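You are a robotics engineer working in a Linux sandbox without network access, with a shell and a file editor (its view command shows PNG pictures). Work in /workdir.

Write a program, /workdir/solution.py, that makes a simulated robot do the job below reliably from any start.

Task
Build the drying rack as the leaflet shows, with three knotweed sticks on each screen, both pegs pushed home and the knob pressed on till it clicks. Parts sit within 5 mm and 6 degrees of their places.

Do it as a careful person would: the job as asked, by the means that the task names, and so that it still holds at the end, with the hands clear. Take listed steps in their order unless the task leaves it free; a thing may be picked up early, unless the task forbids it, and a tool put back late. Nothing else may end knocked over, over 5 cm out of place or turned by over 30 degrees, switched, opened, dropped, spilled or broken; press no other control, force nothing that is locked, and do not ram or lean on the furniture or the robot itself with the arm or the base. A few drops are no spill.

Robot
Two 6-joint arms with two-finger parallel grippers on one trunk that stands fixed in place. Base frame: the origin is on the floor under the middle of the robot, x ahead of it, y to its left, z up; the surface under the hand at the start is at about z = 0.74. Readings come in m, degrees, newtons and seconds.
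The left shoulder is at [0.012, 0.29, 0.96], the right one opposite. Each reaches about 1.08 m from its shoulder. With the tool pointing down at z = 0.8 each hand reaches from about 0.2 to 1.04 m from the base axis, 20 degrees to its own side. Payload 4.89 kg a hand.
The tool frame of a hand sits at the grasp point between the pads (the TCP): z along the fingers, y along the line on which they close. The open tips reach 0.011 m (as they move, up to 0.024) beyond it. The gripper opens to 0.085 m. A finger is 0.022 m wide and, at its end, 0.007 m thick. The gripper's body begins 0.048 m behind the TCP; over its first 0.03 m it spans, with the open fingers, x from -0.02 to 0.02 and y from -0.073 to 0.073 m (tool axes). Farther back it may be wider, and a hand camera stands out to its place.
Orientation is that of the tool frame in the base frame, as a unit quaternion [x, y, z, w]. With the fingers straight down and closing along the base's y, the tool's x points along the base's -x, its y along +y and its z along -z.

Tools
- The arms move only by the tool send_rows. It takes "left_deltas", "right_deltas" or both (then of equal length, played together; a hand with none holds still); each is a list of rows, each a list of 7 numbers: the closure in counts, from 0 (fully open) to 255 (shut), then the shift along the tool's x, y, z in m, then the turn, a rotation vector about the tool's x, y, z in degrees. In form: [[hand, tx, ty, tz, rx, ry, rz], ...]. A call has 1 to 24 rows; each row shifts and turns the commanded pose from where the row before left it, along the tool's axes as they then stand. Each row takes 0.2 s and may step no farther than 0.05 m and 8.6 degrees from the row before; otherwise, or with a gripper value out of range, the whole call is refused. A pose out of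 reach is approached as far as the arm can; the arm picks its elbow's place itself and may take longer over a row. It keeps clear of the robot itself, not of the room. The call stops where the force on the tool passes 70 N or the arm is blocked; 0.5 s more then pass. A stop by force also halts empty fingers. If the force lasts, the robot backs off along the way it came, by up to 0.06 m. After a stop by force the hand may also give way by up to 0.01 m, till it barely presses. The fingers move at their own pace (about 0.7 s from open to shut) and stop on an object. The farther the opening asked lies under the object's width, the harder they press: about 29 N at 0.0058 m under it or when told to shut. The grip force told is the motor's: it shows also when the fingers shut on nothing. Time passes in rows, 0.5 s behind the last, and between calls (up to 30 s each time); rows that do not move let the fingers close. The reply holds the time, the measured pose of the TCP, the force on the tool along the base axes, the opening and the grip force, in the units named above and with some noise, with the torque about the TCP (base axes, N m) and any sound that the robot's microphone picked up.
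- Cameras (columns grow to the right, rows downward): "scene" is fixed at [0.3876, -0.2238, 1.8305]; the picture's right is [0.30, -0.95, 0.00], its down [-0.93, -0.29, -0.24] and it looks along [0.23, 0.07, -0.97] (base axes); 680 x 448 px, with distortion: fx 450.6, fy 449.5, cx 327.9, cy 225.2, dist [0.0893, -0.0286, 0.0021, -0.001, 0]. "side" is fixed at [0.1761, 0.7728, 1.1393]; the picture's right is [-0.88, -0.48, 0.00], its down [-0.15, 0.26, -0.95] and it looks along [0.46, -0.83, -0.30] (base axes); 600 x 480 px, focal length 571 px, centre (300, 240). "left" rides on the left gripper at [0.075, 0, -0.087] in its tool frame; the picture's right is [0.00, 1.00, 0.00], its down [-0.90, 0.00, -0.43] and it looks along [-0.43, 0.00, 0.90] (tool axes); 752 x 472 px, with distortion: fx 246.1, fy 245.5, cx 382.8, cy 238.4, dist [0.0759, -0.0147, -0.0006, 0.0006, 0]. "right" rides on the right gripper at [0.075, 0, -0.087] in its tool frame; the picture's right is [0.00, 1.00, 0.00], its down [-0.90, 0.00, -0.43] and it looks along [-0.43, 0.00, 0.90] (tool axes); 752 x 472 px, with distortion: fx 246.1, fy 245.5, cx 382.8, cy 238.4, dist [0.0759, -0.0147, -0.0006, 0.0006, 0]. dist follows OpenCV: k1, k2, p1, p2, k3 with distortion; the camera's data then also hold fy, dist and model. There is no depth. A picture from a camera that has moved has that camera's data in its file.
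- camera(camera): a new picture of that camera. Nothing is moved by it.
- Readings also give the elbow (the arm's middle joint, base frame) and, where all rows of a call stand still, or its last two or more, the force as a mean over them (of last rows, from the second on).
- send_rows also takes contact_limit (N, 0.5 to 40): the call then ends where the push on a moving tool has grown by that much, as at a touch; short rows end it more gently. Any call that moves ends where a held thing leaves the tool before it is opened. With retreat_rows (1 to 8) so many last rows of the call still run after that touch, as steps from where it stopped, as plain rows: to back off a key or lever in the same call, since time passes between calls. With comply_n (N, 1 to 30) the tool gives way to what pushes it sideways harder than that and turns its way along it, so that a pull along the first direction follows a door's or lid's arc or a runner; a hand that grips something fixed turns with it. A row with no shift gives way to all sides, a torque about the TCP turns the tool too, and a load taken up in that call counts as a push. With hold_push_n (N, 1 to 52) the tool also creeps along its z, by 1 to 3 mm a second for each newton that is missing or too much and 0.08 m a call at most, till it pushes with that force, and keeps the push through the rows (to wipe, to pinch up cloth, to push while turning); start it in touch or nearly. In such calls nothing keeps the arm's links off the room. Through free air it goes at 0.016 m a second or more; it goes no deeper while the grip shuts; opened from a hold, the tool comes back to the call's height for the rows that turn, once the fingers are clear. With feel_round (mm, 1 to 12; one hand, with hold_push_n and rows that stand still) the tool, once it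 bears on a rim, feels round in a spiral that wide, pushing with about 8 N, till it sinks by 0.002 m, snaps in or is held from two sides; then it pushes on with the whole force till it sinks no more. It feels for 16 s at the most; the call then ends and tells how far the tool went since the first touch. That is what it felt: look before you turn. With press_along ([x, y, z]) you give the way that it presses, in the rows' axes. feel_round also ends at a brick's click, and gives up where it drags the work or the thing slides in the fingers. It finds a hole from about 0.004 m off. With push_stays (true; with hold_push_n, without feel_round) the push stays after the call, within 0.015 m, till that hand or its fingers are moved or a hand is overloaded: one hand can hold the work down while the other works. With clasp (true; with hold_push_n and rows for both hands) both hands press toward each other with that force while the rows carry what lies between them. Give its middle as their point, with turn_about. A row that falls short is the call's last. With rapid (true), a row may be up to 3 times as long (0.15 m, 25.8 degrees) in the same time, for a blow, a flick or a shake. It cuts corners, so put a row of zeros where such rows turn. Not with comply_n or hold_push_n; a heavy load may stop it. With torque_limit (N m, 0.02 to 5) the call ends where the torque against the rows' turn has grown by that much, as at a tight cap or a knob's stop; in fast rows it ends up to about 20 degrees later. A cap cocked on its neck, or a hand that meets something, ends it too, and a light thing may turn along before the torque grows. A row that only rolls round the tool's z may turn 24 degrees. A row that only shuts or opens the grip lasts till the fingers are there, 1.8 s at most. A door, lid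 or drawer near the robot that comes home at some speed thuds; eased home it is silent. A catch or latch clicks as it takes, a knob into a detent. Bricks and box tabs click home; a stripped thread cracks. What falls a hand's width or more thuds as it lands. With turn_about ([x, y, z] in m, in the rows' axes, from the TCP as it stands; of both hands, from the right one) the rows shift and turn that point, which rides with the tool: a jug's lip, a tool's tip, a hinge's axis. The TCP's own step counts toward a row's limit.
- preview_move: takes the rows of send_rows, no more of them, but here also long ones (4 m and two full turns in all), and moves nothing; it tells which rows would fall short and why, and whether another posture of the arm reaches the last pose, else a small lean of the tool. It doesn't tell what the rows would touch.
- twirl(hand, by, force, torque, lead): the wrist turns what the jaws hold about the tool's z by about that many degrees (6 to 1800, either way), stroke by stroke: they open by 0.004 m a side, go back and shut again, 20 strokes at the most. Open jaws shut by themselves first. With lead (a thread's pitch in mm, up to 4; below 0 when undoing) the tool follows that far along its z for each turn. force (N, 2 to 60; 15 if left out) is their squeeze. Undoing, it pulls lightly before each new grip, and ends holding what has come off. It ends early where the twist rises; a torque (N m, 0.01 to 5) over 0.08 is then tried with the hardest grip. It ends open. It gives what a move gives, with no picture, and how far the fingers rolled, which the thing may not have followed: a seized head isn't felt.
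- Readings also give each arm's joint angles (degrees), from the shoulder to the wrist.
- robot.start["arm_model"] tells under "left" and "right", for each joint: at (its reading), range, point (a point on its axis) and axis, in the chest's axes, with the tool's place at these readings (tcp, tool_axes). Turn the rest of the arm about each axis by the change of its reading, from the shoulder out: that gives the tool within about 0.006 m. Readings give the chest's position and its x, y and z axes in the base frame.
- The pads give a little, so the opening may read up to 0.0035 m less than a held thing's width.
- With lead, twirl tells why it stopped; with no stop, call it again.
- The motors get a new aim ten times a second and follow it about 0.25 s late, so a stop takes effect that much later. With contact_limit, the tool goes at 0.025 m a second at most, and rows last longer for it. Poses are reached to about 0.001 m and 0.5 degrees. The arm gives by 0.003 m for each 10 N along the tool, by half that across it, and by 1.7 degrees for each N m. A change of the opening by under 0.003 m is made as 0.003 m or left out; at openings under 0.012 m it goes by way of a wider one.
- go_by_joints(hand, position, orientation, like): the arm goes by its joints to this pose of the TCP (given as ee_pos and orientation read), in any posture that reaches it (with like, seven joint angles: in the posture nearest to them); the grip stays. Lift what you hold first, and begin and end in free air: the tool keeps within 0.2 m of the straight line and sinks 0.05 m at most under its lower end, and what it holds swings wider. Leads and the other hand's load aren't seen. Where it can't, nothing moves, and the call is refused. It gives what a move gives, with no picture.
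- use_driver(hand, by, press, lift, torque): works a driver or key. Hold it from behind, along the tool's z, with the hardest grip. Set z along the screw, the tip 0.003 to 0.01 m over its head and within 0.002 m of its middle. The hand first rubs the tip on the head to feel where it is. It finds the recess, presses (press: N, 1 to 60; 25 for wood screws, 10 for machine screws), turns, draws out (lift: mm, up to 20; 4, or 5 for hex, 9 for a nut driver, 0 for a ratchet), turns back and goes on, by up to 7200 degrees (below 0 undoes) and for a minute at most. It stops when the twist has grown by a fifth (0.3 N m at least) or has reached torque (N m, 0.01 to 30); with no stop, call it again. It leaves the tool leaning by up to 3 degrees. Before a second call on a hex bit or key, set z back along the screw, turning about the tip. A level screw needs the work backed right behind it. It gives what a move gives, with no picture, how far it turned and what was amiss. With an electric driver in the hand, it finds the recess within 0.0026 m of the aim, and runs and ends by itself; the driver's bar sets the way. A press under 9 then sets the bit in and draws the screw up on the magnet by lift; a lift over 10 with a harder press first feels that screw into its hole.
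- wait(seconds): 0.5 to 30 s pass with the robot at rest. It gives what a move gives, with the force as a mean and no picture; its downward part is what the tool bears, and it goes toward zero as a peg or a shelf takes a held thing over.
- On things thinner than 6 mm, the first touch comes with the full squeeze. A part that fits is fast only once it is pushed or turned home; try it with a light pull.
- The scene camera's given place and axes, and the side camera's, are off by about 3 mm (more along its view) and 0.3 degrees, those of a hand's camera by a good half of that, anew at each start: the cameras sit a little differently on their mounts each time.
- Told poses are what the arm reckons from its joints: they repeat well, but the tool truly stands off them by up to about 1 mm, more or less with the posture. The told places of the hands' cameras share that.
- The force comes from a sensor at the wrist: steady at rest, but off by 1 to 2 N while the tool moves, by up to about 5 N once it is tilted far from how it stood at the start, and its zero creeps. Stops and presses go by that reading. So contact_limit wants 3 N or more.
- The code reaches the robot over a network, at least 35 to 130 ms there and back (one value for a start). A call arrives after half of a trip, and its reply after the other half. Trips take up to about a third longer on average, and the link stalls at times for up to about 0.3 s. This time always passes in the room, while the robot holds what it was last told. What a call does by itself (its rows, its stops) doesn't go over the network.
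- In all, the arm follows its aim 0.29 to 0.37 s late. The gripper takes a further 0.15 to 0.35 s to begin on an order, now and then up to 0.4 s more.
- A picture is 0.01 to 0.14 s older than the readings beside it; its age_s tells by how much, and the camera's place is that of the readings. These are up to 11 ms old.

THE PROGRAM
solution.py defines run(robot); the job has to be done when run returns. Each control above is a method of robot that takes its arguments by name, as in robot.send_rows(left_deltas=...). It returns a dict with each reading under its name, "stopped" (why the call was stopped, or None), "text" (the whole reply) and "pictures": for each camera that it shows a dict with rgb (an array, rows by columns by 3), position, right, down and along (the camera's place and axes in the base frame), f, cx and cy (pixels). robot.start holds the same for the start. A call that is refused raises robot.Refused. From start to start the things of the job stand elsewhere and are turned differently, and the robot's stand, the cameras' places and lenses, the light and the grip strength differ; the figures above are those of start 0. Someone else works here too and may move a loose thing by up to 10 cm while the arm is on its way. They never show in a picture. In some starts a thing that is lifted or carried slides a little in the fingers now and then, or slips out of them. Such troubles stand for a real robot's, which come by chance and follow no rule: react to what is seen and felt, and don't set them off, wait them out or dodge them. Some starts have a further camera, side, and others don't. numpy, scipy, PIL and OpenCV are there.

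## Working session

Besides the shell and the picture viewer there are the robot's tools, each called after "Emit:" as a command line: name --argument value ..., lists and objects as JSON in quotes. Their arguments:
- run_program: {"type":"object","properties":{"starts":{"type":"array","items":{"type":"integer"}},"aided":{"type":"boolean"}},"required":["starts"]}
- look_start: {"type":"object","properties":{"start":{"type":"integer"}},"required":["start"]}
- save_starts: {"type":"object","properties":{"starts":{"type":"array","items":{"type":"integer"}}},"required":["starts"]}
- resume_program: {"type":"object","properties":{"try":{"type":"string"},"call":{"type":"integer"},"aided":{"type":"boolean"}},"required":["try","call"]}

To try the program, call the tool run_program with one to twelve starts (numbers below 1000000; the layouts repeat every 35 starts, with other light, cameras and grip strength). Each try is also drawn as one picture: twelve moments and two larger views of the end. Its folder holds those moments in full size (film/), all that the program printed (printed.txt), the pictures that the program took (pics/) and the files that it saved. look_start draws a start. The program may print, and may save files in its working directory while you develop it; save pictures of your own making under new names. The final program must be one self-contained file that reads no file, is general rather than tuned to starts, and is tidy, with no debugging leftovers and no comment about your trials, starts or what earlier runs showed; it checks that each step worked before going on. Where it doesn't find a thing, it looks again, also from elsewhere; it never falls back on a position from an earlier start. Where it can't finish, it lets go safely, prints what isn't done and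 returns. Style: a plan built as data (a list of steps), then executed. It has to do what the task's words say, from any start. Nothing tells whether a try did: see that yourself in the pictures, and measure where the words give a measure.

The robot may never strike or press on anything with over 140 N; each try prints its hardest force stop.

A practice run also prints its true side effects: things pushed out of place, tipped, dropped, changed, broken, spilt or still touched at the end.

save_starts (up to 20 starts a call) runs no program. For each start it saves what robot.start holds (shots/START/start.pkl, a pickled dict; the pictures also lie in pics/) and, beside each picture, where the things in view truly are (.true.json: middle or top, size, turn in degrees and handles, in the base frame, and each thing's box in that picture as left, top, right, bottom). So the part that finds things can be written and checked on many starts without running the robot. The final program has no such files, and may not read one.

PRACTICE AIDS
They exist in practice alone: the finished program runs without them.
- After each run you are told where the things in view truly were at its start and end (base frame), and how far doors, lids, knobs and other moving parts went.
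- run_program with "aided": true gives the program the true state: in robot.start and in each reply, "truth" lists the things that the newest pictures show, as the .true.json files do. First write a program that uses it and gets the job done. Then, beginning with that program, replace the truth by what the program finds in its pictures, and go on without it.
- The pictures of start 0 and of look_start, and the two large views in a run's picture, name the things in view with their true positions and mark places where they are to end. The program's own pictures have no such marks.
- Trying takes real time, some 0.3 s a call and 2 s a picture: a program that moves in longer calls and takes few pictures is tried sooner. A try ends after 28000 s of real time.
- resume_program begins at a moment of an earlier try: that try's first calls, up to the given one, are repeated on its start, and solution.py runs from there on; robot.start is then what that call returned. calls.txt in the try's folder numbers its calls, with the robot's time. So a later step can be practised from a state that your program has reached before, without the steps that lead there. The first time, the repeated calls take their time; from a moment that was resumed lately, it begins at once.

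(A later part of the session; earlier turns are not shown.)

```bash
cd /workdir; cat src/c_vis.py src/d_find.py
```

```text
# ---------------------------------------------------------------------------
# Pictures, and fitting a shape's edges to them
# ---------------------------------------------------------------------------

SWELL_PX = 0.4


def saturation(rgb):
    return (rgb.max(-1) - rgb.min(-1)) / (rgb.max(-1) + 20)


def brightness(rgb):
    return np.log(rgb.mean(-1) + 40)


def darkness(rgb):
    return -brightness(rgb)


@dataclass(frozen=True)
class Tint:
    """A colour as log(red / green) and log(green / blue), with the range of its brightness."""
    warm: float
    yellow: float
    level: tuple = (30, 300)
    slack: float = 0.09

    def __call__(self, rgb):
        r, g, b = np.moveaxis(np.log(rgb + 4), -1, 0)
        size = np.hypot(self.warm, self.yellow)
        along = ((r - g) * self.warm + (g - b) * self.yellow) / size ** 2
        across = ((r - g) * self.yellow - (g - b) * self.warm) / size
        top = rgb.max(-1)
        lit = np.clip(np.minimum(top / self.level[0], self.level[1] / (top + 1)), 0, 1) ** 3
        return lit * np.clip((along - 0.25) / 0.45, 0, 1) * np.exp(-0.5 * (across / self.slack) ** 4)


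class View:
    """One picture with its camera. `blockers` are the (shape, pose) pairs of the robot in it."""

    def __init__(self, picture):
        axes = np.array([picture["right"], picture["down"], picture["along"]]).T
        self.T = pose(picture["position"], Rotation.from_matrix(axes).as_matrix())
        self.focal = np.array([picture["f"], picture.get("fy", picture["f"])], float)
        self.centre = np.array([picture["cx"], picture["cy"]], float) - 0.5
        self.lens = np.array(picture.get("dist", np.zeros(5)), float)
        self.blockers = []
        rgb = np.asarray(picture["rgb"], np.float32)[..., :3]
        self.size = np.array(rgb.shape[1::-1])
        coarse = cv2.resize(rgb, None, fx=0.2, fy=0.2, interpolation=cv2.INTER_AREA).reshape(-1, 3)
        greys = coarse[(coarse.min(1) > 0.72 * coarse.max(1)) & (coarse.max(1) > 70) & (coarse.max(1) < 250)]
        white = np.median(greys if len(greys) > 50 else coarse, axis=0)
        self.rgb = rgb * (150 / np.maximum(white, 1)).astype(np.float32)

    @property
    def eye(self):
        return self.T[:3, 3]

    def project(self, points):
        """Pixels of the points; those behind the camera or far aside land outside the picture."""
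        q = (points - self.eye) @ self.T[:3, :3]
        depth = np.maximum(q[..., 2], 1e-6)
        x, y = np.clip(q[..., 0] / depth, -4, 4), np.clip(q[..., 1] / depth, -4, 4)
        r = np.minimum(x * x + y * y, 3.2)
        k1, k2, p1, p2, k3 = self.lens
        scale = 1 + r * (k1 + r * (k2 + r * k3))
        bent = np.stack([x * scale + 2 * p1 * x * y + p2 * (r + 2 * x * x),
                         y * scale + 2 * p2 * x * y + p1 * (r + 2 * y * y)], -1)
        return bent * self.focal + self.centre

    def lift(self, pixels):
        """Points one metre deep on the sight lines through the pixels."""
        flat = cv2.undistortPoints(((pixels - self.centre) / self.focal).reshape(-1, 1, 2), np.eye(3), self.lens)
        return apply(self.T, np.c_[flat.reshape(-1, 2), np.ones(len(pixels))])

    def shows(self, pixels, border=3):
        return ((pixels >= border) & (pixels <= self.size - 1 - border)).all(-1)

    def sample(self, pixels, image=None):
        pixels = pixels.astype(np.float32)
        return cv2.remap(self.rgb if image is None else image, pixels[..., 0], pixels[..., 1],
                         cv2.INTER_LINEAR, borderMode=cv2.BORDER_REPLICATE)

    def reach(self, points, placed):
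        """Share of the way to each point at which the sight line first meets a placed shape."""
        return first_hits(self.eye, points - self.eye, placed)

    def nearness(self, placed):
        """An image of one over the depth of the robot and the placed shapes."""
        small = self.size // 6
        pixels = (np.stack(np.meshgrid(*map(np.arange, small)), -1) + 0.5) * self.size / small
        depths = self.reach(self.lift(pixels.reshape(-1, 2)), [*self.blockers, *placed])
        return cv2.resize((1 / depths).reshape(small[::-1]).astype(np.float32), tuple(self.size))

    def patches(self, shape, T, others):
        """The colours where the placed shape should show, and those of the free ground around it."""
        pixels = self.project(apply(T, shape.skeleton))
        pixels = pixels[self.shows(pixels)]
        if len(pixels) < 8:
            return np.zeros((0, 3)), np.zeros((0, 3))
        rim = 0.012 * self.focal[0] / np.linalg.norm(apply(T, shape.middle) - self.eye)
        grid = np.stack(np.meshgrid(*np.linspace(pixels.min(0) - rim, pixels.max(0) + rim, 40).T), -1).reshape(-1, 2)
        grid = grid[self.shows(grid)]
        far, colours = self.lift(grid), self.sample(grid[None])[0]
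        own = self.reach(far, [(shape, T)])
        rest = self.reach(far, [*((s, U) for s, U in others if not s.plain), *self.blockers])
        return colours[own < rest], colours[np.isinf(own) & np.isinf(rest)]


class Outline:
    """The edges of a placed shape that one view can show, with the picture's response across them."""

    STEP = 0.5

    def __init__(self, shape, T, view, others, reach_px, cue):
        self.view = view
        sight = unit(apply(inv(T), view.eye) - shape.points)
        facing = np.einsum("nij,nj->ni", shape.faces, sight)
        rim = (facing.max(1) > 0) & (facing.min(1) <= 0)
        keep = rim | (shape.creased & (facing.min(1) > 0.12))
        keep &= np.abs((sight * shape.tangents).sum(1)) < 0.96
        keep &= view.shows(view.project(apply(T, shape.points)), 5)
        keep = np.flatnonzero(keep)
        keep = keep[view.reach(apply(T, shape.points[keep]), [(shape, T)]) > 0.997]
        self.thinning = 1 + len(keep) // 500
        keep = keep[::self.thinning]
        outward = unit(np.cross(sight[keep], shape.tangents[keep]))
        outward *= np.sign((outward * shape.faces[keep].sum(1)).sum(1))[:, None]
        points, outward = apply(T, shape.points[keep]), outward @ T[:3, :3].T
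        pixel = np.linalg.norm(points - view.eye, axis=1, keepdims=True) / view.focal[0]
        others = [*((s, U) for s, U in others if not s.plain), *view.blockers]
        beside = [view.reach(points + k * pixel * outward, others) for k in (2.5, -1.5)]
        seen = np.minimum(*beside) > 1 - 2 / view.focal[0]
        own = view.reach(points + 2.5 * pixel * outward, [(shape, T)])
        self.rim = rim[keep][seen]
        self.bare = self.rim & (np.isinf(own) & np.isinf(beside[0]))[seen]
        self.local, points, outward = shape.points[keep][seen], points[seen], outward[seen]
        self.pixels = view.project(points)
        along = unit(view.project(points + 1e-4 * shape.tangents[keep][seen] @ T[:3, :3].T) - self.pixels)
        self.normals = along[:, ::-1] * [1, -1]
        self.normals *= np.sign(((view.project(points + 1e-4 * outward) - self.pixels) * self.normals).sum(1))[:, None]
        self.offsets = np.arange(-np.ceil(reach_px), np.ceil(reach_px) + 0.1, self.STEP)
        if len(points):
            self.slope, self.response = self._respond(along, cue)

    def _respond(self, along, cue):
        """Edges against the bare background count only where the cue falls from inside to outside."""
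        padded = np.arange(-4, len(self.offsets) + 4) * self.STEP + self.offsets[0]
        line = self.pixels[:, None] + padded[None, :, None] * self.normals[:, None]
        colour = np.mean([self.view.sample(line + k * along[:, None]) for k in (-1.2, 0, 1.2)], axis=0)
        inner, outer = colour[:, :-8], colour[:, 8:]
        slope = np.linalg.norm(colour[:, 6:-2] - colour[:, 2:-6], axis=2)
        level = 0.5 * (inner.mean(2) + outer.mean(2)) + 40
        gate = np.where(self.bare[:, None], np.clip(0.1 + (cue(inner) - cue(outer)) / 0.15, 0.1, 1.0), 0.6)
        return slope, gate * np.tanh(slope / level / 0.3)

    def moved(self, T):
        """How far each edge point has gone across its edge at pose T, in pixels."""
        return ((self.view.project(apply(T, self.local)) - self.pixels) * self.normals).sum(1)

    def jacobian(self, frame, inside):
        """The same for small twists of a frame that carries the shape at `inside`."""
        here = self.moved(frame @ inside)
        return np.stack([(self.moved(nudged(frame, 1e-5 * axis) @ inside) - here) / 1e-5 for axis in np.eye(6)], 1)

    def matches(self, expected, width):
        """The offset and strength of the likeliest picture edge near each expected offset."""
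        s = self.slope
        peak = np.zeros(s.shape, bool)
        peak[:, 1:-1] = (s[:, 1:-1] >= s[:, :-2]) & (s[:, 1:-1] > s[:, 2:])
        nearness = np.exp(-0.5 * ((self.offsets - expected[:, None]) / width) ** 2)
        best = np.clip(np.argmax(self.response * peak * nearness, 1), 1, s.shape[1] - 2)
        row = np.arange(len(s))
        a, b, c = s[row, best - 1], s[row, best], s[row, best + 1]
        refined = np.clip(0.5 * (a - c) / np.minimum(a - 2 * b + c, -1e-6), -0.5, 0.5)
        return self.offsets[best] + refined * self.STEP, self.response[row, best] * peak[row, best]


@dataclass
class Fit:
    """A fitted pose. `edges` is the mean strength of the picture's edges at the `count` points of its outline."""
    T: np.ndarray
    edges: float = 0.0
    count: int = 0
    colour: float = 0.0

    @property
    def merit(self):
        return self.edges * self.colour

    @property
    def believed(self):
        return self.edges > 0.27 and self.merit > 0.17

    @property
    def clear(self):
        return self.merit > 0.33

    @property
    def evidence(self):
        """Unlike the merit, this grows with each further edge that the pose explains."""
        return self.count * (self.edges - 0.2) * max(self.colour, 0.01)


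def fit(members, views, others, doubt, frame=None, cue=saturation):
    """Moves (shape, pose) pairs as one body onto the edges in the views; gives the first one's pose.

    `doubt` is how far they may be off, in millimetres and degrees along the axes of `frame`.
    Without a frame these are the robot's axes, through the first shape's middle.
    Blur makes bright things look thicker and dark ones thinner, so that swell is fitted as well.
    """
    sigma = np.array(doubt, float) * np.repeat([MM, np.radians(1)], 3)
    first = pose(apply(members[0][1], members[0][0].middle)) if frame is None else frame
    carried = [(shape, inv(first) @ T) for shape, T in members]

    def outlines(frame, reach_px):
        placed = [(shape, frame @ inside) for shape, inside in carried]
        found = [(Outline(shape, T, view, [*others, *placed[:k], *placed[k + 1:]], reach_px(view), cue), carried[k][1])
                 for k, (shape, T) in enumerate(placed) for view in views]
        return [(outline, inside) for outline, inside in found if len(outline.local)]

    def search_px(view):
        travel = 2.5 * (sigma[:3].max() + sigma[3:].max() * members[0][0].radius)
        return np.clip(travel * view.focal[0] / max(np.linalg.norm(first[:3, 3] - view.eye), 0.08), 4, 60)

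    frame, swell = nudged(first, coarse_twist(outlines(first, search_px), first, sigma)), 0.0
    prior = np.append(sigma, SWELL_PX) ** -2
    for widths in ((2.5, 2.0, 1.5), (1.2, 1.0, 0.8, 0.8)):
        seen = outlines(frame, lambda view: 2.5 * widths[0])
        if sum(len(o.local) for o, _ in seen) < 8:
            return Fit(members[0][1])
        J = np.vstack([np.c_[o.jacobian(frame, inside), o.rim] for o, inside in seen])
        for width in widths:
            now = [o.moved(frame @ inside) + swell * o.rim for o, inside in seen]
            found, strength = np.hstack([o.matches(n, width) for (o, _), n in zip(seen, now)])
            error = found - np.hstack(now)
            weight = strength * np.clip(1 - (error / (2 * width)) ** 2, 0, 1) ** 2
            pull = J.T @ (weight * error) - prior * np.append(twist_between(first, frame), swell)
            step = np.linalg.solve(J.T @ (J * weight[:, None]) + np.diag(prior), pull)
            frame, swell = nudged(frame, step[:6]), swell + step[6]
    shares = np.hstack([np.full(len(o.local), o.thinning) for o, _ in seen])
    edges = np.average(strength * np.exp(-0.5 * (error / 1.2) ** 2), weights=shares)
    return Fit(frame @ carried[0][1], float(edges), int(shares.sum()))


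def coarse_twist(outlines, frame, sigma):
    """The best of many twists within the doubt, judged by the edge responses."""
    noise = np.random.default_rng(0).standard_normal((1500, 6)).clip(-2.5, 2.5)
    noise[0] = 0
    some = slice(None, None, 1 + sum(len(o.local) for o, _ in outlines) // 400)
    tables = [(o.response[some], o.jacobian(frame, inside)[some], o.offsets) for o, inside in outlines]
    best = np.zeros(6)
    for scale, blur in ((1.0, 3.0), (0.4, 2.0), (0.15, 1.0)) if tables else ():
        twists = best + noise * sigma * scale
        score, count = 0, 0
        for response, J, offsets in tables:
            smooth = cv2.GaussianBlur(response, (0, 1), blur)
            column = ((J @ twists.T - offsets[0]) / Outline.STEP + 0.5).clip(0, len(offsets) - 1).astype(int)
            score, count = score + np.take_along_axis(smooth, column, 1).sum(0), count + len(J)
        best = twists[np.argmax(score / count - 0.002 * ((twists / sigma) ** 2).sum(1))]
    return best


def calibrated_mount(views):
    """Where a hand's camera really sits, from views in which that hand is wide open."""
    seen = [copy.copy(view) for view in views]
    for view in seen:
        view.T, view.blockers = CAMERA_MOUNT, []
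    pads = fit([(OPEN_PADS, np.eye(4))], seen, [], (1.5, 1.5, 1.5, 0.01, 0.01, 0.01), cue=darkness)
    return inv(pads.T) @ CAMERA_MOUNT


# ---------------------------------------------------------------------------
# Finding things: colour maps seen from above propose poses, the edge fit tests them
# ---------------------------------------------------------------------------

CELL = 0.002
WORK_AREA = np.array([[0.20, -0.76], [1.10, 0.62]])


def around(point, reach):
    return point[:2] + [[-reach], [reach]]


def lying(shape, rotation=np.eye(4), on=(TABLE_Z + MAT_Z) / 2):
    """The pose in which a turned shape rests on a level, with its middle over the origin."""
    points = apply(rotation, np.vstack(shape.corners))
    middle = (points.min(0) + points.max(0)) / 2
    return pose((-middle[0], -middle[1], on - points[:, 2].min())) @ rotation


@dataclass(frozen=True)
class Rest:
    """A way to lie. The template matches `poses[0]` over `turns`; all poses are then tried there.

    A `fixed` rest has but one height; in a `fallen` one a thing lies only after a mishap.
    """
    poses: tuple
    turns: tuple = tuple(range(0, 180, 6))
    doubt: tuple = (3, 3, 4, 3, 3, 4)
    slices: tuple = ()
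    fixed: bool = False
    fallen: bool = False
    odds: float = 1.0

    def raised(self, rise):
        """The same on top of something, where it is less likely and may lie askew."""
        return replace(self, poses=tuple(shift(z=rise) @ T for T in self.poses), doubt=(4, 4, 6, 6, 6, 6), odds=0.7 * self.odds)


@dataclass(frozen=True, eq=False)
class Kind:
    """Things without a tint are pale and told apart by `bearing`: the way in which they lie from the base."""
    name: str
    shape: Shape
    tint: Tint | None
    rests: tuple
    count: int = 1
    bearing: float | None = None

    @property
    def cue(self):
        return saturation if self.tint else brightness


def turned(T, count):
    return tuple(turn(Z, 360 * k / count) @ T for k in range(count))


DARK_WOOD = Tint(0.30, 0.20, (30, 140))
PALE_WOOD = Tint(0.16, 0.25, (100, 300))
SQUARE = tuple(range(-16, 17, 2))
ALL_ROUND = tuple(range(0, 360, 12))
FLAT = (4, 4, 0.01, 0.01, 0.01, 2)

side_kind = Kind("side", SIDE, Tint(0.39, 0.42), (
    Rest(turned(pose((0, 0, MAT_Z + 0.026)), 2), doubt=(5, 5, 1, 0.7, 0.7, 4),
         slices=(0.785, 0.85, 0.91, 0.94), fixed=True),
    Rest(tuple(T for face in (-90, 90) for T in turned(lying(SIDE, turn(Y, face)), 2)), doubt=(6, 6, 4, 3, 3, 4), fallen=True)), 2)
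base_kind = Kind("base", BASE, DARK_WOOD, (Rest((lying(BASE, on=TABLE_Z),), doubt=(3, 3, 1, 0.5, 0.5, 4), fixed=True),))
rail_kind = Kind("rail", RAIL, DARK_WOOD, (Rest((lying(RAIL),)),))
screen_kind = Kind("screen", SCREEN, PALE_WOOD, (Rest(turned(lying(SCREEN) @ shift(y=-9), 4), tuple(range(0, 90, 5))),), 3)
stick_kind = Kind("stick", STICK, Tint(-0.10, 0.49), (Rest((lying(STICK),)),), 9)
knob_kind = Kind("knob", KNOB, Tint(0.9, 0.05, slack=0.2), (
    Rest(turned(shift(x=-6) @ lying(KNOB, turn(Y, 96)), 8), (0,), (2.5, 2.5, 3, 2, 2, 12)),
    Rest((pose((0, 0, MAT_Z + 0.012)),), (0,), (3, 3, 1, 1, 1, 1), fixed=True),
    Rest((lying(KNOB, turn(Y, 180)),), (0,), (3, 3, 4, 1, 1, 1), odds=0.8)))
holder_kind = Kind("knob holder", KNOB_HOLDER, PALE_WOOD, (
    Rest((lying(KNOB_HOLDER, on=MAT_Z),), tuple(range(0, 90, 10)), (2, 2, 0.5, 0.5, 0.5, 6), fixed=True),))
peg_kind = Kind("peg", PEG, Tint(0.15, 0.45, (70, 300)), (
    Rest((lying(PEG),), ALL_ROUND, (2, 2, 4, 4, 4, 8)),
    Rest(tuple(lying(PEG, turn(X, roll)) for roll in (90, -90, 180)), ALL_ROUND, (2, 2, 4, 4, 4, 8), odds=0.8)), 2)
leaflet_kind = Kind("leaflet", LEAFLET, None, (Rest((pose((0, 0, TABLE_Z)),), SQUARE, (3, 14, 1, 0.3, 1, 2)),), bearing=0)
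mat_kinds = [Kind("mat", shape, None, (Rest((lying(shape, on=TABLE_Z),), SQUARE, FLAT),), bearing=bearing)
             for shape, bearing in zip(MATS, (100, -100))]


def footprint(points_by_piece, size):
    mask = np.zeros((2 * size + 1,) * 2, np.uint8)
    for points in points_by_piece:
        cells = np.round(16 * (points[:, 1::-1] / CELL + size)).astype(np.int32)
        cv2.fillConvexPoly(mask, cv2.convexHull(cells), 255, cv2.LINE_8, 4)
    return mask > 0


def grown(mask, cells):
    disc = cv2.getStructuringElement(cv2.MORPH_ELLIPSE, (2 * cells + 1,) * 2)
    return cv2.dilate(mask.astype(np.uint8), disc) > 0


def templates(kind, rest, heading_degrees):
    """(height, kernel) pairs that weigh a thing's inside against a band around it."""
    pieces = [apply(turn(Z, heading_degrees) @ rest.poses[0], p) for p in kind.shape.corners]
    every = np.vstack(pieces)
    low, high = every[:, 2].min(), every[:, 2].max()
    size = int(np.abs(every[:, :2]).max() / CELL) + 10
    whole = footprint(pieces, size)
    if rest.slices:
        cuts = [(z, footprint([p for p in pieces if p[:, 2].min() <= z <= p[:, 2].max()], size)) for z in rest.slices]
        bands = [(z, cut, grown(whole, 4) & ~cut) for z, cut in cuts]
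    elif kind.tint:
        blur = int(0.3 * (high - low) / CELL)
        bands = [(0.3 * low + 0.7 * high, whole, grown(whole, blur + 4) & ~grown(whole, blur))]
    else:
        grounded = grown(footprint([every[every[:, 2] < MAT_Z + MM]], size), 6)
        bands = [(MAT_Z - 0.004, whole & grown(~whole, 3) & grounded, grown(whole, 3) & ~whole & grounded)]
    return [(z, (inside / inside.sum() - 0.85 * outside / outside.sum()).astype(np.float32) / len(bands))
            for z, inside, outside in bands]


class Finder:
    """Looks for things in a set of views, within an area; `tall` things hide what is behind them."""

    def __init__(self, views, tall=(), area=WORK_AREA):
        self.views, self.corner = views, area[0]
        self.nearness = {view: view.nearness(tall) for view in views}
        self.cells = np.stack(np.meshgrid(*(np.arange(*limits, CELL) for limits in area.T), indexing="ij"), -1)

    def sees(self, view, points):
        """The pixels of a grid of points, and which of them are in plain sight."""
        pixels, depths = view.project(points), (points - view.eye) @ view.T[:3, 2]
        return pixels, view.shows(pixels) & (view.sample(pixels, self.nearness[view]) * depths < 1)

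    def layer(self, tint, z):
        """How well the views agree on the tint (or, without one, on pale borders) at height z."""
        points = np.dstack([self.cells, np.full(self.cells.shape[:2], z)])
        total, weights = 0, 0.02
        for view in self.views:
            pixels, seen = self.sees(view, points)
            weight = seen * unit(view.eye - points)[..., 2] ** 2
            colours = view.sample(pixels)
            if tint:
                value = tint(colours)
            else:
                level = brightness(colours)
                value = np.tanh((level - cv2.GaussianBlur(level, (0, 0), 3)) / 0.03) * (saturation(colours) < 0.15)
            total, weights = total + weight * value, weights + weight
        return (total / weights).astype(np.float32)

    def taken(self, kind, known, z):
        """The cells at height z that belong to known things of much the same colour."""
        taken = np.zeros(self.cells.shape[:2], np.uint8)
        for shape, T in known if kind.tint else ():
            points = apply(T, np.vstack(shape.corners))
            alike = shape is kind.shape or not (shape.plain or {shape, kind.shape} & {STICK, KNOB})
            if alike and -0.03 < z - points[:, 2].min() and z - points[:, 2].max() < 0.005:
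                cells = (points[:, :2] - self.corner) / CELL
                cv2.fillConvexPoly(taken, cv2.convexHull(cells[:, ::-1].round().astype(np.int32)), 1)
        return taken

    def proposals(self, kind, rest, known):
        """Poses about the origin at which the rest's template matches, best first."""
        layer = lru_cache(maxsize=None)(lambda z: self.layer(kind.tint, z) * (1 - self.taken(kind, known, z)))
        scores = np.array([sum(cv2.filter2D(layer(round(z, 3)), -1, kernel, borderType=cv2.BORDER_CONSTANT)
                               for z, kernel in templates(kind, rest, angle)) for angle in rest.turns])
        best, angles = scores.max(0), scores.argmax(0)
        for T in (T for shape, T in known if shape is BASE and kind.bearing is not None):
            best *= unit(self.cells - T[:2, 3]) @ turn(Z, kind.bearing)[:2, 0] > 0.6
        for _ in range(kind.count + 5):
            cell = np.unravel_index(best.argmax(), best.shape)
            if best[cell] < 0.12:
                return
            T = pose((*self.cells[cell], 0)) @ turn(Z, rest.turns[angles[cell]])
            yield best[cell], T, rest
            best[np.abs(self.cells - self.cells[cell]).max(-1) < 0.012] = 0
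            best[kind.shape.box_distance(apply(inv(T @ rest.poses[0]), np.dstack(
                [self.cells, np.full(best.shape, apply(rest.poses[0], kind.shape.middle)[2])]))) < 0] = 0

    def find(self, kind, rests, known, count, refuted=()):
        """Up to `count` well-supported fits that clash neither with `known` nor with each other.

        It takes more to be believed at the `refuted` places, where a close look has shown no such thing,
        and in front of a known thing of the same kind, which shows the same colour.
        """
        proposals = sorted((p for rest in rests for p in self.proposals(kind, rest, known)), key=lambda p: -p[0])
        shape, found = kind.shape, []
        alike = [(other, T) for other, T in known if other is shape]
        tested = []  # dev
        for score, T, rest in proposals:
            if len(found) >= count and score < 0.75 * min(s for s, _ in found):
                break
            views = self.clearest(shape, T @ rest.poses[0])
            best = likeliest(judge(kind, T @ lie, views, known, rest.doubt) for lie in rest.poses)
            backed = np.mean([np.isfinite(view.reach(apply(best.T, shape.sketch), alike)) for view in views])
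            refusals = sum(np.linalg.norm(apply(best.T, shape.middle) - place) < shape.radius / 2 for place in refuted)
            best.colour *= rest.odds * (1 - backed ** 2) * 0.6 ** refusals
            tested.append((round(float(score), 2), round(best.edges, 2), round(best.colour, 2), best.T[:3, 3].round(3)))  # dev
            if best.believed:
                found.append((score, settled(kind, best, views, known) if kind.tint else best))
        self.tested = tested  # dev
        return distinct(shape, [best for _, best in found], known)[:count]

    def clearest(self, shape, T):
        """The three views that show most of a placed shape, and from nearest."""
        points = apply(T, shape.sketch)
        scores = [self.sees(view, points[None])[1].mean() / np.linalg.norm(points.mean(0) - view.eye) for view in self.views]
        return [self.views[k] for k in np.argsort(scores)[::-1][:3]]


def judge(kind, start, views, others, doubt, frame=None):
    """Fits a thing's edges, and measures how well its colour stands out there."""
    result = fit([(kind.shape, start)], views, others, doubt, frame, kind.cue)
    own, around = (np.vstack(c) for c in zip(*(view.patches(kind.shape, result.T, others) for view in views)))
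    if len(own) and kind.tint:
        result.colour = float(kind.tint(own).mean() - kind.tint(around).sum() / (len(around) + 1))
    elif len(own):
        result.colour = float(np.mean(saturation(own) < 0.15))
    return result


def likeliest(fits):
    """The fit with most evidence; one that comes later must be clearly better."""
    return reduce(lambda best, other: other if other.evidence > best.evidence + 0.06 * abs(best.evidence) else best, fits)


def plausible(shape, T, others):
    """Whether a thing neither lies inside another nor floats."""
    apart_from_all = all(other.plain or gap(shape, T, other, U) > -3 * MM for other, U in others)
    return apart_from_all and any(gap(shape, T, other, U) < 0.015 for other, U in others)


def distinct(shape, fits, known):
    """Those of the fits that can be true together, best first."""
    kept = []
    for best in sorted(fits, key=lambda result: -result.merit):
        if shape.plain or plausible(shape, best.T, [*known, *((shape, other.T) for other in kept)]):
            kept.append(best)
    return kept


def settled(kind, free, views, others):
    """The same thing at rest on what lies under it, unless the freely fitted pose suits the pictures clearly better."""
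    shape = kind.shape
    rest, lie = max(((rest, lie) for rest in kind.rests for lie in rest.poses), key=lambda pair: pair[1][2, :3] @ free.T[2, :3])
    upright = Rotation.align_vectors([Z], [free.T[:3, :3] @ lie[2, :3]])[0].as_matrix() @ free.T[:3, :3]
    middle = apply(free.T, shape.middle)
    sight = middle - views[0].eye

    def as_seen(T):
        """The pose with the turn and the height of T that lies on the line of sight."""
        moved = middle + sight * (apply(T, shape.middle)[2] - middle[2]) / min(sight[2], -0.02)
        return pose(moved - T[:3, :3] @ shape.middle, T[:3, :3])

    flat = pose(apply(lie, shape.middle) - upright @ shape.middle, upright)
    guesses = [shift(z=-4.5) @ flat, shift(z=4.5) @ flat] + [free.T] * bool(apart(flat, free.T)[1] > 6)
    starts, results = [], []
    for T in [flat] if rest.fixed else guesses:
        for _ in () if rest.fixed else range(2):
            T = resting(shape, as_seen(T), others, apart(flat, T)[1] < 0.5)
        if all(max(apart(T, earlier)) > 0.7 for earlier in starts):
            starts.append(T)
            results.append(fit([(shape, as_seen(T))], views, others, (1.5, 1.5, 0.3, 0.3, 0.3, 1.5), cue=kind.cue))
    best = max(results, key=lambda result: result.edges)
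    sunk = any(gap(shape, free.T, other, T) < -2 * MM for other, T in others if other is TABLE or other in MATS)
    return Fit(best.T, best.edges, best.count, free.colour) if sunk or best.edges > free.edges - 0.05 else free
```

```bash
cd /workdir; cat src/e_arm.py src/f_plan.py
```

```text
# ---------------------------------------------------------------------------
# An arm: kinematics, moves, grip and camera
# ---------------------------------------------------------------------------

class Setback(Exception):
    """An attempt went wrong in a way that a new attempt may put right."""


class Chain:
    """The joints of one arm, from the robot's own model of it. Angles here are in radians."""

    def __init__(self, start, name, tool):
        model = start["arm_model"][name]
        chest = pose(start["chest position"], np.array(start["chest axes"]).T)
        self.used = [k for k, axis in enumerate(model["axis"]) if np.any(axis)]
        self.points = apply(chest, np.array(model["point"])[self.used])
        self.axes = unit(np.array(model["axis"])[self.used] @ chest[:3, :3].T)
        self.home = np.radians(model["at"])[self.used]
        self.limits = np.radians(np.array(model["range"])[self.used] + [6, -6])
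        self.tool = tool

    def forward(self, q):
        """The tool's pose, and a point and the direction of each joint's axis."""
        T, points, axes = np.eye(4), [], []
        for point, axis, angle in zip(self.points, self.axes, q - self.home):
            points.append(apply(T, point))
            axes.append(T[:3, :3] @ axis)
            R = cv2.Rodrigues(axis * angle)[0]
            T = T @ pose(point - R @ point, R)
        return T @ self.tool, np.array(points), np.array(axes)

    def solve(self, goal):
        """Joint angles for a tool pose in the arm's usual posture; None if there are none."""
        q = self.home.copy()
        swing = heading(goal[:3, 3] - self.points[0]) - heading(self.tool[:3, 3] - self.points[0])
        q[0] += np.radians(swing) * self.axes[0, 2]
        T, _, axes = self.forward(q)
        q[-1] += rotvec(goal @ inv(T)) @ axes[-1]
        for _ in range(15):
            T, points, axes = self.forward(q)
            error = np.r_[goal[:3, 3] - T[:3, 3], rotvec(goal @ inv(T))]
            if np.abs(error).max() < 1e-4:
                q[-1] = (q[-1] + np.pi) % (2 * np.pi) - np.pi
                within = ((q > self.limits[:, 0]) & (q < self.limits[:, 1])).all()
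                return q if within and abs(axes[3] @ axes[5]) < 0.94 else None
            J = np.vstack([np.cross(axes, T[:3, 3] - points).T, axes.T])
            step = np.linalg.solve(J.T @ J + 1e-5 * np.eye(6), J.T @ error)
            q += step * min(1, 0.5 / np.abs(step).max())
        return None

    def bones(self, q):
        """Centres of balls, 0.05 m in radius, that cover the forearm and the wrist."""
        T, points, axes = self.forward(q)
        wrist = points[-1] - 0.1 * T[:3, 2]
        corners = [points[2], points[3], points[4], wrist, (wrist + points[-1]) / 2]
        return np.vstack([np.linspace(a, b, int(np.linalg.norm(b - a) / 0.03) + 2) for a, b in zip(corners, corners[1:])])


EFFORT = np.array([0.04, 0.02, 0.02, 0.01, 0.01, 0.03])
HOVER = 50


class Arm:
    """One arm with its hand.

    aim:      the pose that it is taken to be told; the readings scatter about it and keep it true
    load:     the thing that it holds, at the pose `in_hand` and with the opening `held_at`
    way_back: the poses by which a load leaves its work; an empty hand backs off by `depth` millimetres
    """

    def __init__(self, robot, name):
        self.robot, self.name = robot, name
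        self.reply = robot.start
        self.chain = Chain(robot.start, name, self.T)
        self.aim = self.T
        self.asked = FULL_OPENING
        self.mount = None
        self.load, self.in_hand, self.held_at = None, np.eye(4), 0.0
        self.way_back, self.depth = [], 0
        self.clicks = 0

    def reading(self, what):
        return np.array(self.reply[f"{self.name}_{what}"], float)

    @property
    def T(self):
        return pose(self.reading("ee_pos"), Rotation.from_quat(self.reading("orientation")).as_matrix())

    @property
    def joints(self):
        return np.radians(self.reading("joint angles"))[self.chain.used]

    @property
    def opening(self):
        return float(self.reading("grip_width")) / MM

    @property
    def shapes(self):
        return hand_shapes(round(self.opening))

    def holds(self):
        return self.load is not None and self.opening > self.held_at - 3

    def effort(self, *postures):
        """Roughly the seconds that it takes to go through the postures."""
        return sum(np.degrees(np.abs(b - a)) @ EFFORT for a, b in zip((self.joints, *postures), postures))

    def rows(self, twists):
        closure = int(round(np.clip(255 * (1 - self.asked / FULL_OPENING), 0, 255)))
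        return {f"{self.name}_deltas": [[closure, *map(float, t[:3]), *map(float, np.degrees(t[3:]))] for t in twists]}

    def can_follow(self, poses):
        """Asks the robot, which also knows its own body, whether the poses are within reach."""
        stops = [self.aim, *poses[::-1 - len(poses) // 24][::-1]]
        reply = self.robot.preview_move(**self.rows(map(twist_between, stops, stops[1:])))
        note("  preview", reply["text"][:300]) if "short" in reply["text"] or not DEV.setdefault("pv", 0) else None; DEV["pv"] = 1  # dev
        return "short by" not in reply["text"]

    def send(self, twists, **options):
        """Sends rows; tells why they were cut short, or None."""
        goal = reduce(nudged, twists, self.aim)
        self.reply = self.robot.send_rows(**self.rows(twists), **options)
        log_move(self, twists, options, goal)  # dev
        distance, angle = apart(goal, self.T)
        self.aim = between(goal, self.T, 0.35 if distance < 1.5 and angle < 0.7 else 1)
        self.clicks += any(sound in self.reply["text"] for sound in ("click", "snap"))
        if self.load and not self.holds():
            raise Setback(f"the {self.load.kind.name} has slipped out of the fingers")
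        return self.reply["stopped"] or ("out of reach" if "out of reach" in self.reply["text"] else None)

    def move(self, *poses, stride=40, **options):
        """Straight moves through the poses."""
        stops = swept(self.aim, *poses, stride=stride)[1:]
        for first in range(0, len(stops), 24):
            chunk = [self.aim, *stops[first:first + 24]]
            stopped = self.send(list(map(twist_between, chunk, chunk[1:])), **options)
            if stopped:
                return stopped
        return None

    def advance(self, goal):
        """Brings the empty fingers to a pose along their own direction, the last of the way gently."""
        self.depth = HOVER
        self.move(goal @ shift(z=-25))
        self.move(goal, contact_limit=6)
        if apart(self.T, goal)[0] > 2:
            raise Setback("the fingers met something on their way")

    def grip(self, opening):
        if opening != self.asked:
            self.asked = opening
            self.send([np.zeros(6)])

    def look(self):
        """A new picture from this hand, placed by the tool's pose and the camera's true mount."""
        view = View(self.robot.camera(camera=self.name)["pictures"][self.name])
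        log_view(self, view)  # dev
        view.T = self.T @ (CAMERA_MOUNT if self.mount is None else self.mount)
        view.blockers = [(shape, self.T) for shape in self.shapes]
        return view


# ---------------------------------------------------------------------------
# The plan: how each kind of part is held, and the steps of the leaflet
# ---------------------------------------------------------------------------

SAME = (np.eye(4),)
EITHER_WAY = (np.eye(4), HALF_TURN)


@dataclass(frozen=True, eq=False)
class Grasp:
    """From above, with the fingertips at `tips` in the part's frame, and `width` between the pads, in millimetres.

    The hand's camera points to `camera`; the hand leans that way by `lean`, and then goes on by `depth`.
    For a part that lies on its side, "above" is rolled about the part's x by `roll`.
    """
    tips: tuple
    camera: float
    lean: float
    width: float
    depth: float = 0.0
    roll: float = 0.0

    @cached_property
    def hold(self):
        """The tool's pose in the part's frame."""
        direction = turn(X, self.roll) @ turn(Z, self.camera) @ turn(Y, self.lean) @ turn(X, 180)
        return shift(*self.tips) @ direction @ shift(z=self.depth - tip_depth(self.width))


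def corner(lean):
    """How far a leaning pad's corner hangs below the middle of its tip."""
    return 11 * abs(np.sin(np.radians(lean)))


@dataclass(frozen=True, eq=False)
class Handling:
    """Lengths in millimetres. All lists have their likeliest entry first.

    slack:   how much wider than the part the fingers may come to it
    release: how much wider they open to let go
    grasps:  groups of equally good grasps; the last ones are for a part that has fallen over or into a corner
    spins:   turns that leave the part looking the same, to choose from when taking it
    play:    how far it may stand off its place in the rack, along and about its own axes
    """
    slack: tuple
    release: float
    grasps: list
    spins: tuple
    play: tuple


SIGNS = (1, -1)
HANDLING = {
    side_kind: Handling(
        (22, 12), 14,
        [[Grasp((0, 0, 145 + corner(lean)), 90 * way, lean * way * side, 10) for way in SIGNS for side in SIGNS[:1 + (lean > 0)]]
         for lean in (0, 12, 24)]
        + [[Grasp((face * (corner(90 - lean) - bite), 0, 151), 90 - 90 * way, lean * way * face, 24) for way in SIGNS for face in SIGNS]
           for bite in (8, 3.5) for lean in (55, 45, 65)],
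        SAME, (0.5, 0.5, 0.3, 0.15, 0.4, 0.3)),
    screen_kind: Handling(
        (16, 6), 9,
        [[Grasp((0, -63 - corner(90 - lean), 3 + corner(lean)), camera, lean, 16)]
         for camera, lean in ((90, -30), (90, -18), (-90, 15), (90, -4), (-90, 3), (-90, 30))],
        SAME, (1, 1, 0.3, 0.2, 0.2, 0.6)),
    stick_kind: Handling(
        (14, 8, 4), 4,
        [[Grasp((along, 0, -depth - 0.3 * corner(lean)), 0, lean, 16)] for depth in (4, 2.5)
         for along, lean in ((15, 0), (2, 0), (36, 0), (-20, 0), (12, -12), (0, 15), (12, -25), (0, 28))],
        tuple(turn(X, roll) @ end for roll in (0, 8, -8) for end in EITHER_WAY), (2, 0.7, 0.5, 0.1, 0.5, 0.5)),
    rail_kind: Handling(
        (16, 8), 10,
        [[Grasp((along, 0, height + corner(lean)), 0, lean, 44)]
         for lean, height in ((0, 2.5), (0, 6), (15, 2.5), (-15, 2.5)) for along in (0, 25, -25)],
        EITHER_WAY, (1.5, 0.8, 0.3, 0.2, 0.2, 0.5)),
    peg_kind: Handling(
        (15, 7), 8,
        [[Grasp((along, 0, height + corner(lean)), camera, lean, 13)] for height in (-1.7, 9) for camera, lean in (
            (180, 10), (180, 0), (180, -12), (180, 25), (0, 0), (0, 15), (0, -15), (180, -25), (0, 28), (0, -28))
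         for along in (-8, -3)]
        + [[Grasp((along, 2.4 * face, height), 90 * way, lean * way * face, width) for way in SIGNS for face in SIGNS]
           for along, height, lean, width in ((-7.6, 7.5, 45, 15.2), (5.5, 4, 135, 41.4))]
        + [[Grasp((-7.6, 0, 5.5), 90 + 90 * way, lean * way * end, 13) for way in SIGNS for end in SIGNS] for lean in (42, 56)]
        + [[Grasp((-7.6, face * (4.5 - corner(lean)), 4.9), 90 + 90 * way, lean * way, 17.5, roll=90 * face)
            for way in SIGNS for face in SIGNS] for lean in (0, 20, -20, 38, -38)],
        SAME, (1, 0.5, 0.3, 1, 1, 2)),
    knob_kind: Handling(
        (16, 7), 10,
        [[Grasp((0, 0, 18), 0, lean, 27.6, depth)]
         for depth in (6, 0) for lean in (15, 0, -15, -82, -68, -52, 48, -96, -38, 36, 60, -135)],
        tuple(turn(Z, angle) for angle in (180, 0, 168, 192, 90, -90, 45, -45, 135, -135)), (0.5, 0.5, 1, 1, 1, 0.1)),
}


@dataclass(frozen=True, eq=False)
class Step:
    """An action on the part `name`, whose `place` is given in the rack's frame; the `hosts` take that part.

    way_in:  offsets from its seat through which the part comes; it is looked at in the first two
    seats:   offsets from its place at which it may be let go, best first
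    way_out: how far the hand then backs off, in millimetres
    push:    the newtons with which it may be pushed in
    short:   the millimetres by which it may stop short of its seat
    leeway:  how far from its place it may be seen afterwards, along and about its own axes
    hole:    the dark opening that takes it, if that shows on the way in
    """
    action: str
    name: str
    kind: Kind
    place: np.ndarray
    hosts: tuple = ()
    way_in: tuple = ()
    seats: tuple = SAME
    way_out: float = 45
    push: float = 6
    short: float = 3
    leeway: tuple = (3.5, 3.5, 3.5, 4, 4, 4)
    hole: Shape | None = None

    def __str__(self):
        return f"{self.action} the {self.name}"


STICK_SEATS = tuple(shift(0, aside, drop) @ turn(X, roll) @ end for drop, aside, roll in (
    (1.5, 0, 0), (3.5, 0, 0), (3, 0, 12), (3, 0, -12), (5, 0, 0), (5, 0, 13), (5, 0, -13), (5.5, 3, 0), (5.5, -3, 0),
    (8, 3, 0), (8, -3, 0), (8, 0, 14), (8, 0, -14)) for end in EITHER_WAY)
KNOB_SEATS = tuple(turn(Z, side * angle) for angle in (90, 65, 115, 40, 140, 15, 165) for side in (1, -1))


def leaflet_steps():
    """The rack's frame: origin on top of the base, x along it, front towards -y."""
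    ends = {"first": np.eye(4), "second": HALF_TURN}
    sides = tuple(f"{end} side" for end in ends)
    steps = [Step("make room round", "base", base_kind, np.eye(4))]
    steps += [Step("fit", f"{end} side", side_kind, T @ shift(-SLOT_X), ("base",), (shift(z=55), shift(z=30)))
              for end, T in ends.items()]
    for level, height in zip(("bottom", "middle", "top"), RUNNER_TOPS):
        screen = Step("fit", f"{level} screen", screen_kind, shift(0, 0.6, height), sides,
                      (shift(0, -140, 8), shift(0, -118, 6), shift(0, -3, 4)), (shift(z=0.5),))
        steps.append(screen)
        for notch, y in (("front", -NOTCH_PITCH), ("middle", 0), ("back", NOTCH_PITCH)):
            steps.append(Step("fit", f"{notch} stick of the {screen.name}", stick_kind, screen.place @ shift(0, y, 12),
                              (screen.name,), (shift(z=155 - height), shift(z=20)), STICK_SEATS, max(45, 135 - height),
                              leeway=(3.5, 3, 2.5, 4, 2.5, 4)))
    steps.append(Step("fit", "rail", rail_kind, shift(z=SIDE_HEIGHT), sides, (shift(z=60), shift(z=36)), EITHER_WAY))
    for end, T in ends.items():
        home, side = T @ shift(-SLOT_X - 5, 0, SIDE_HEIGHT + 15.9), (f"{end} side",)
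        steps.append(Step("fit", f"{end} peg", peg_kind, home @ shift(x=-10), side, (shift(-23, 0, 12), shift(x=-9)),
                          (shift(z=0.9),), push=3.5, leeway=(6, 3, 3, 8, 8, 12)))
        steps.append(Step("push home", f"{end} peg", peg_kind, home, side))
    knob = "knob", knob_kind, shift(z=SIDE_HEIGHT + 12), ("rail",)
    steps.append(Step("fit", *knob, (shift(z=35), shift(z=15)), KNOB_SEATS, push=4, short=6.5,
                      leeway=(3, 3, 9, 10, 10, 10), hole=RAIL_HOLE))
    return steps + [Step("press on", *knob)]


PLAN = leaflet_steps()
```

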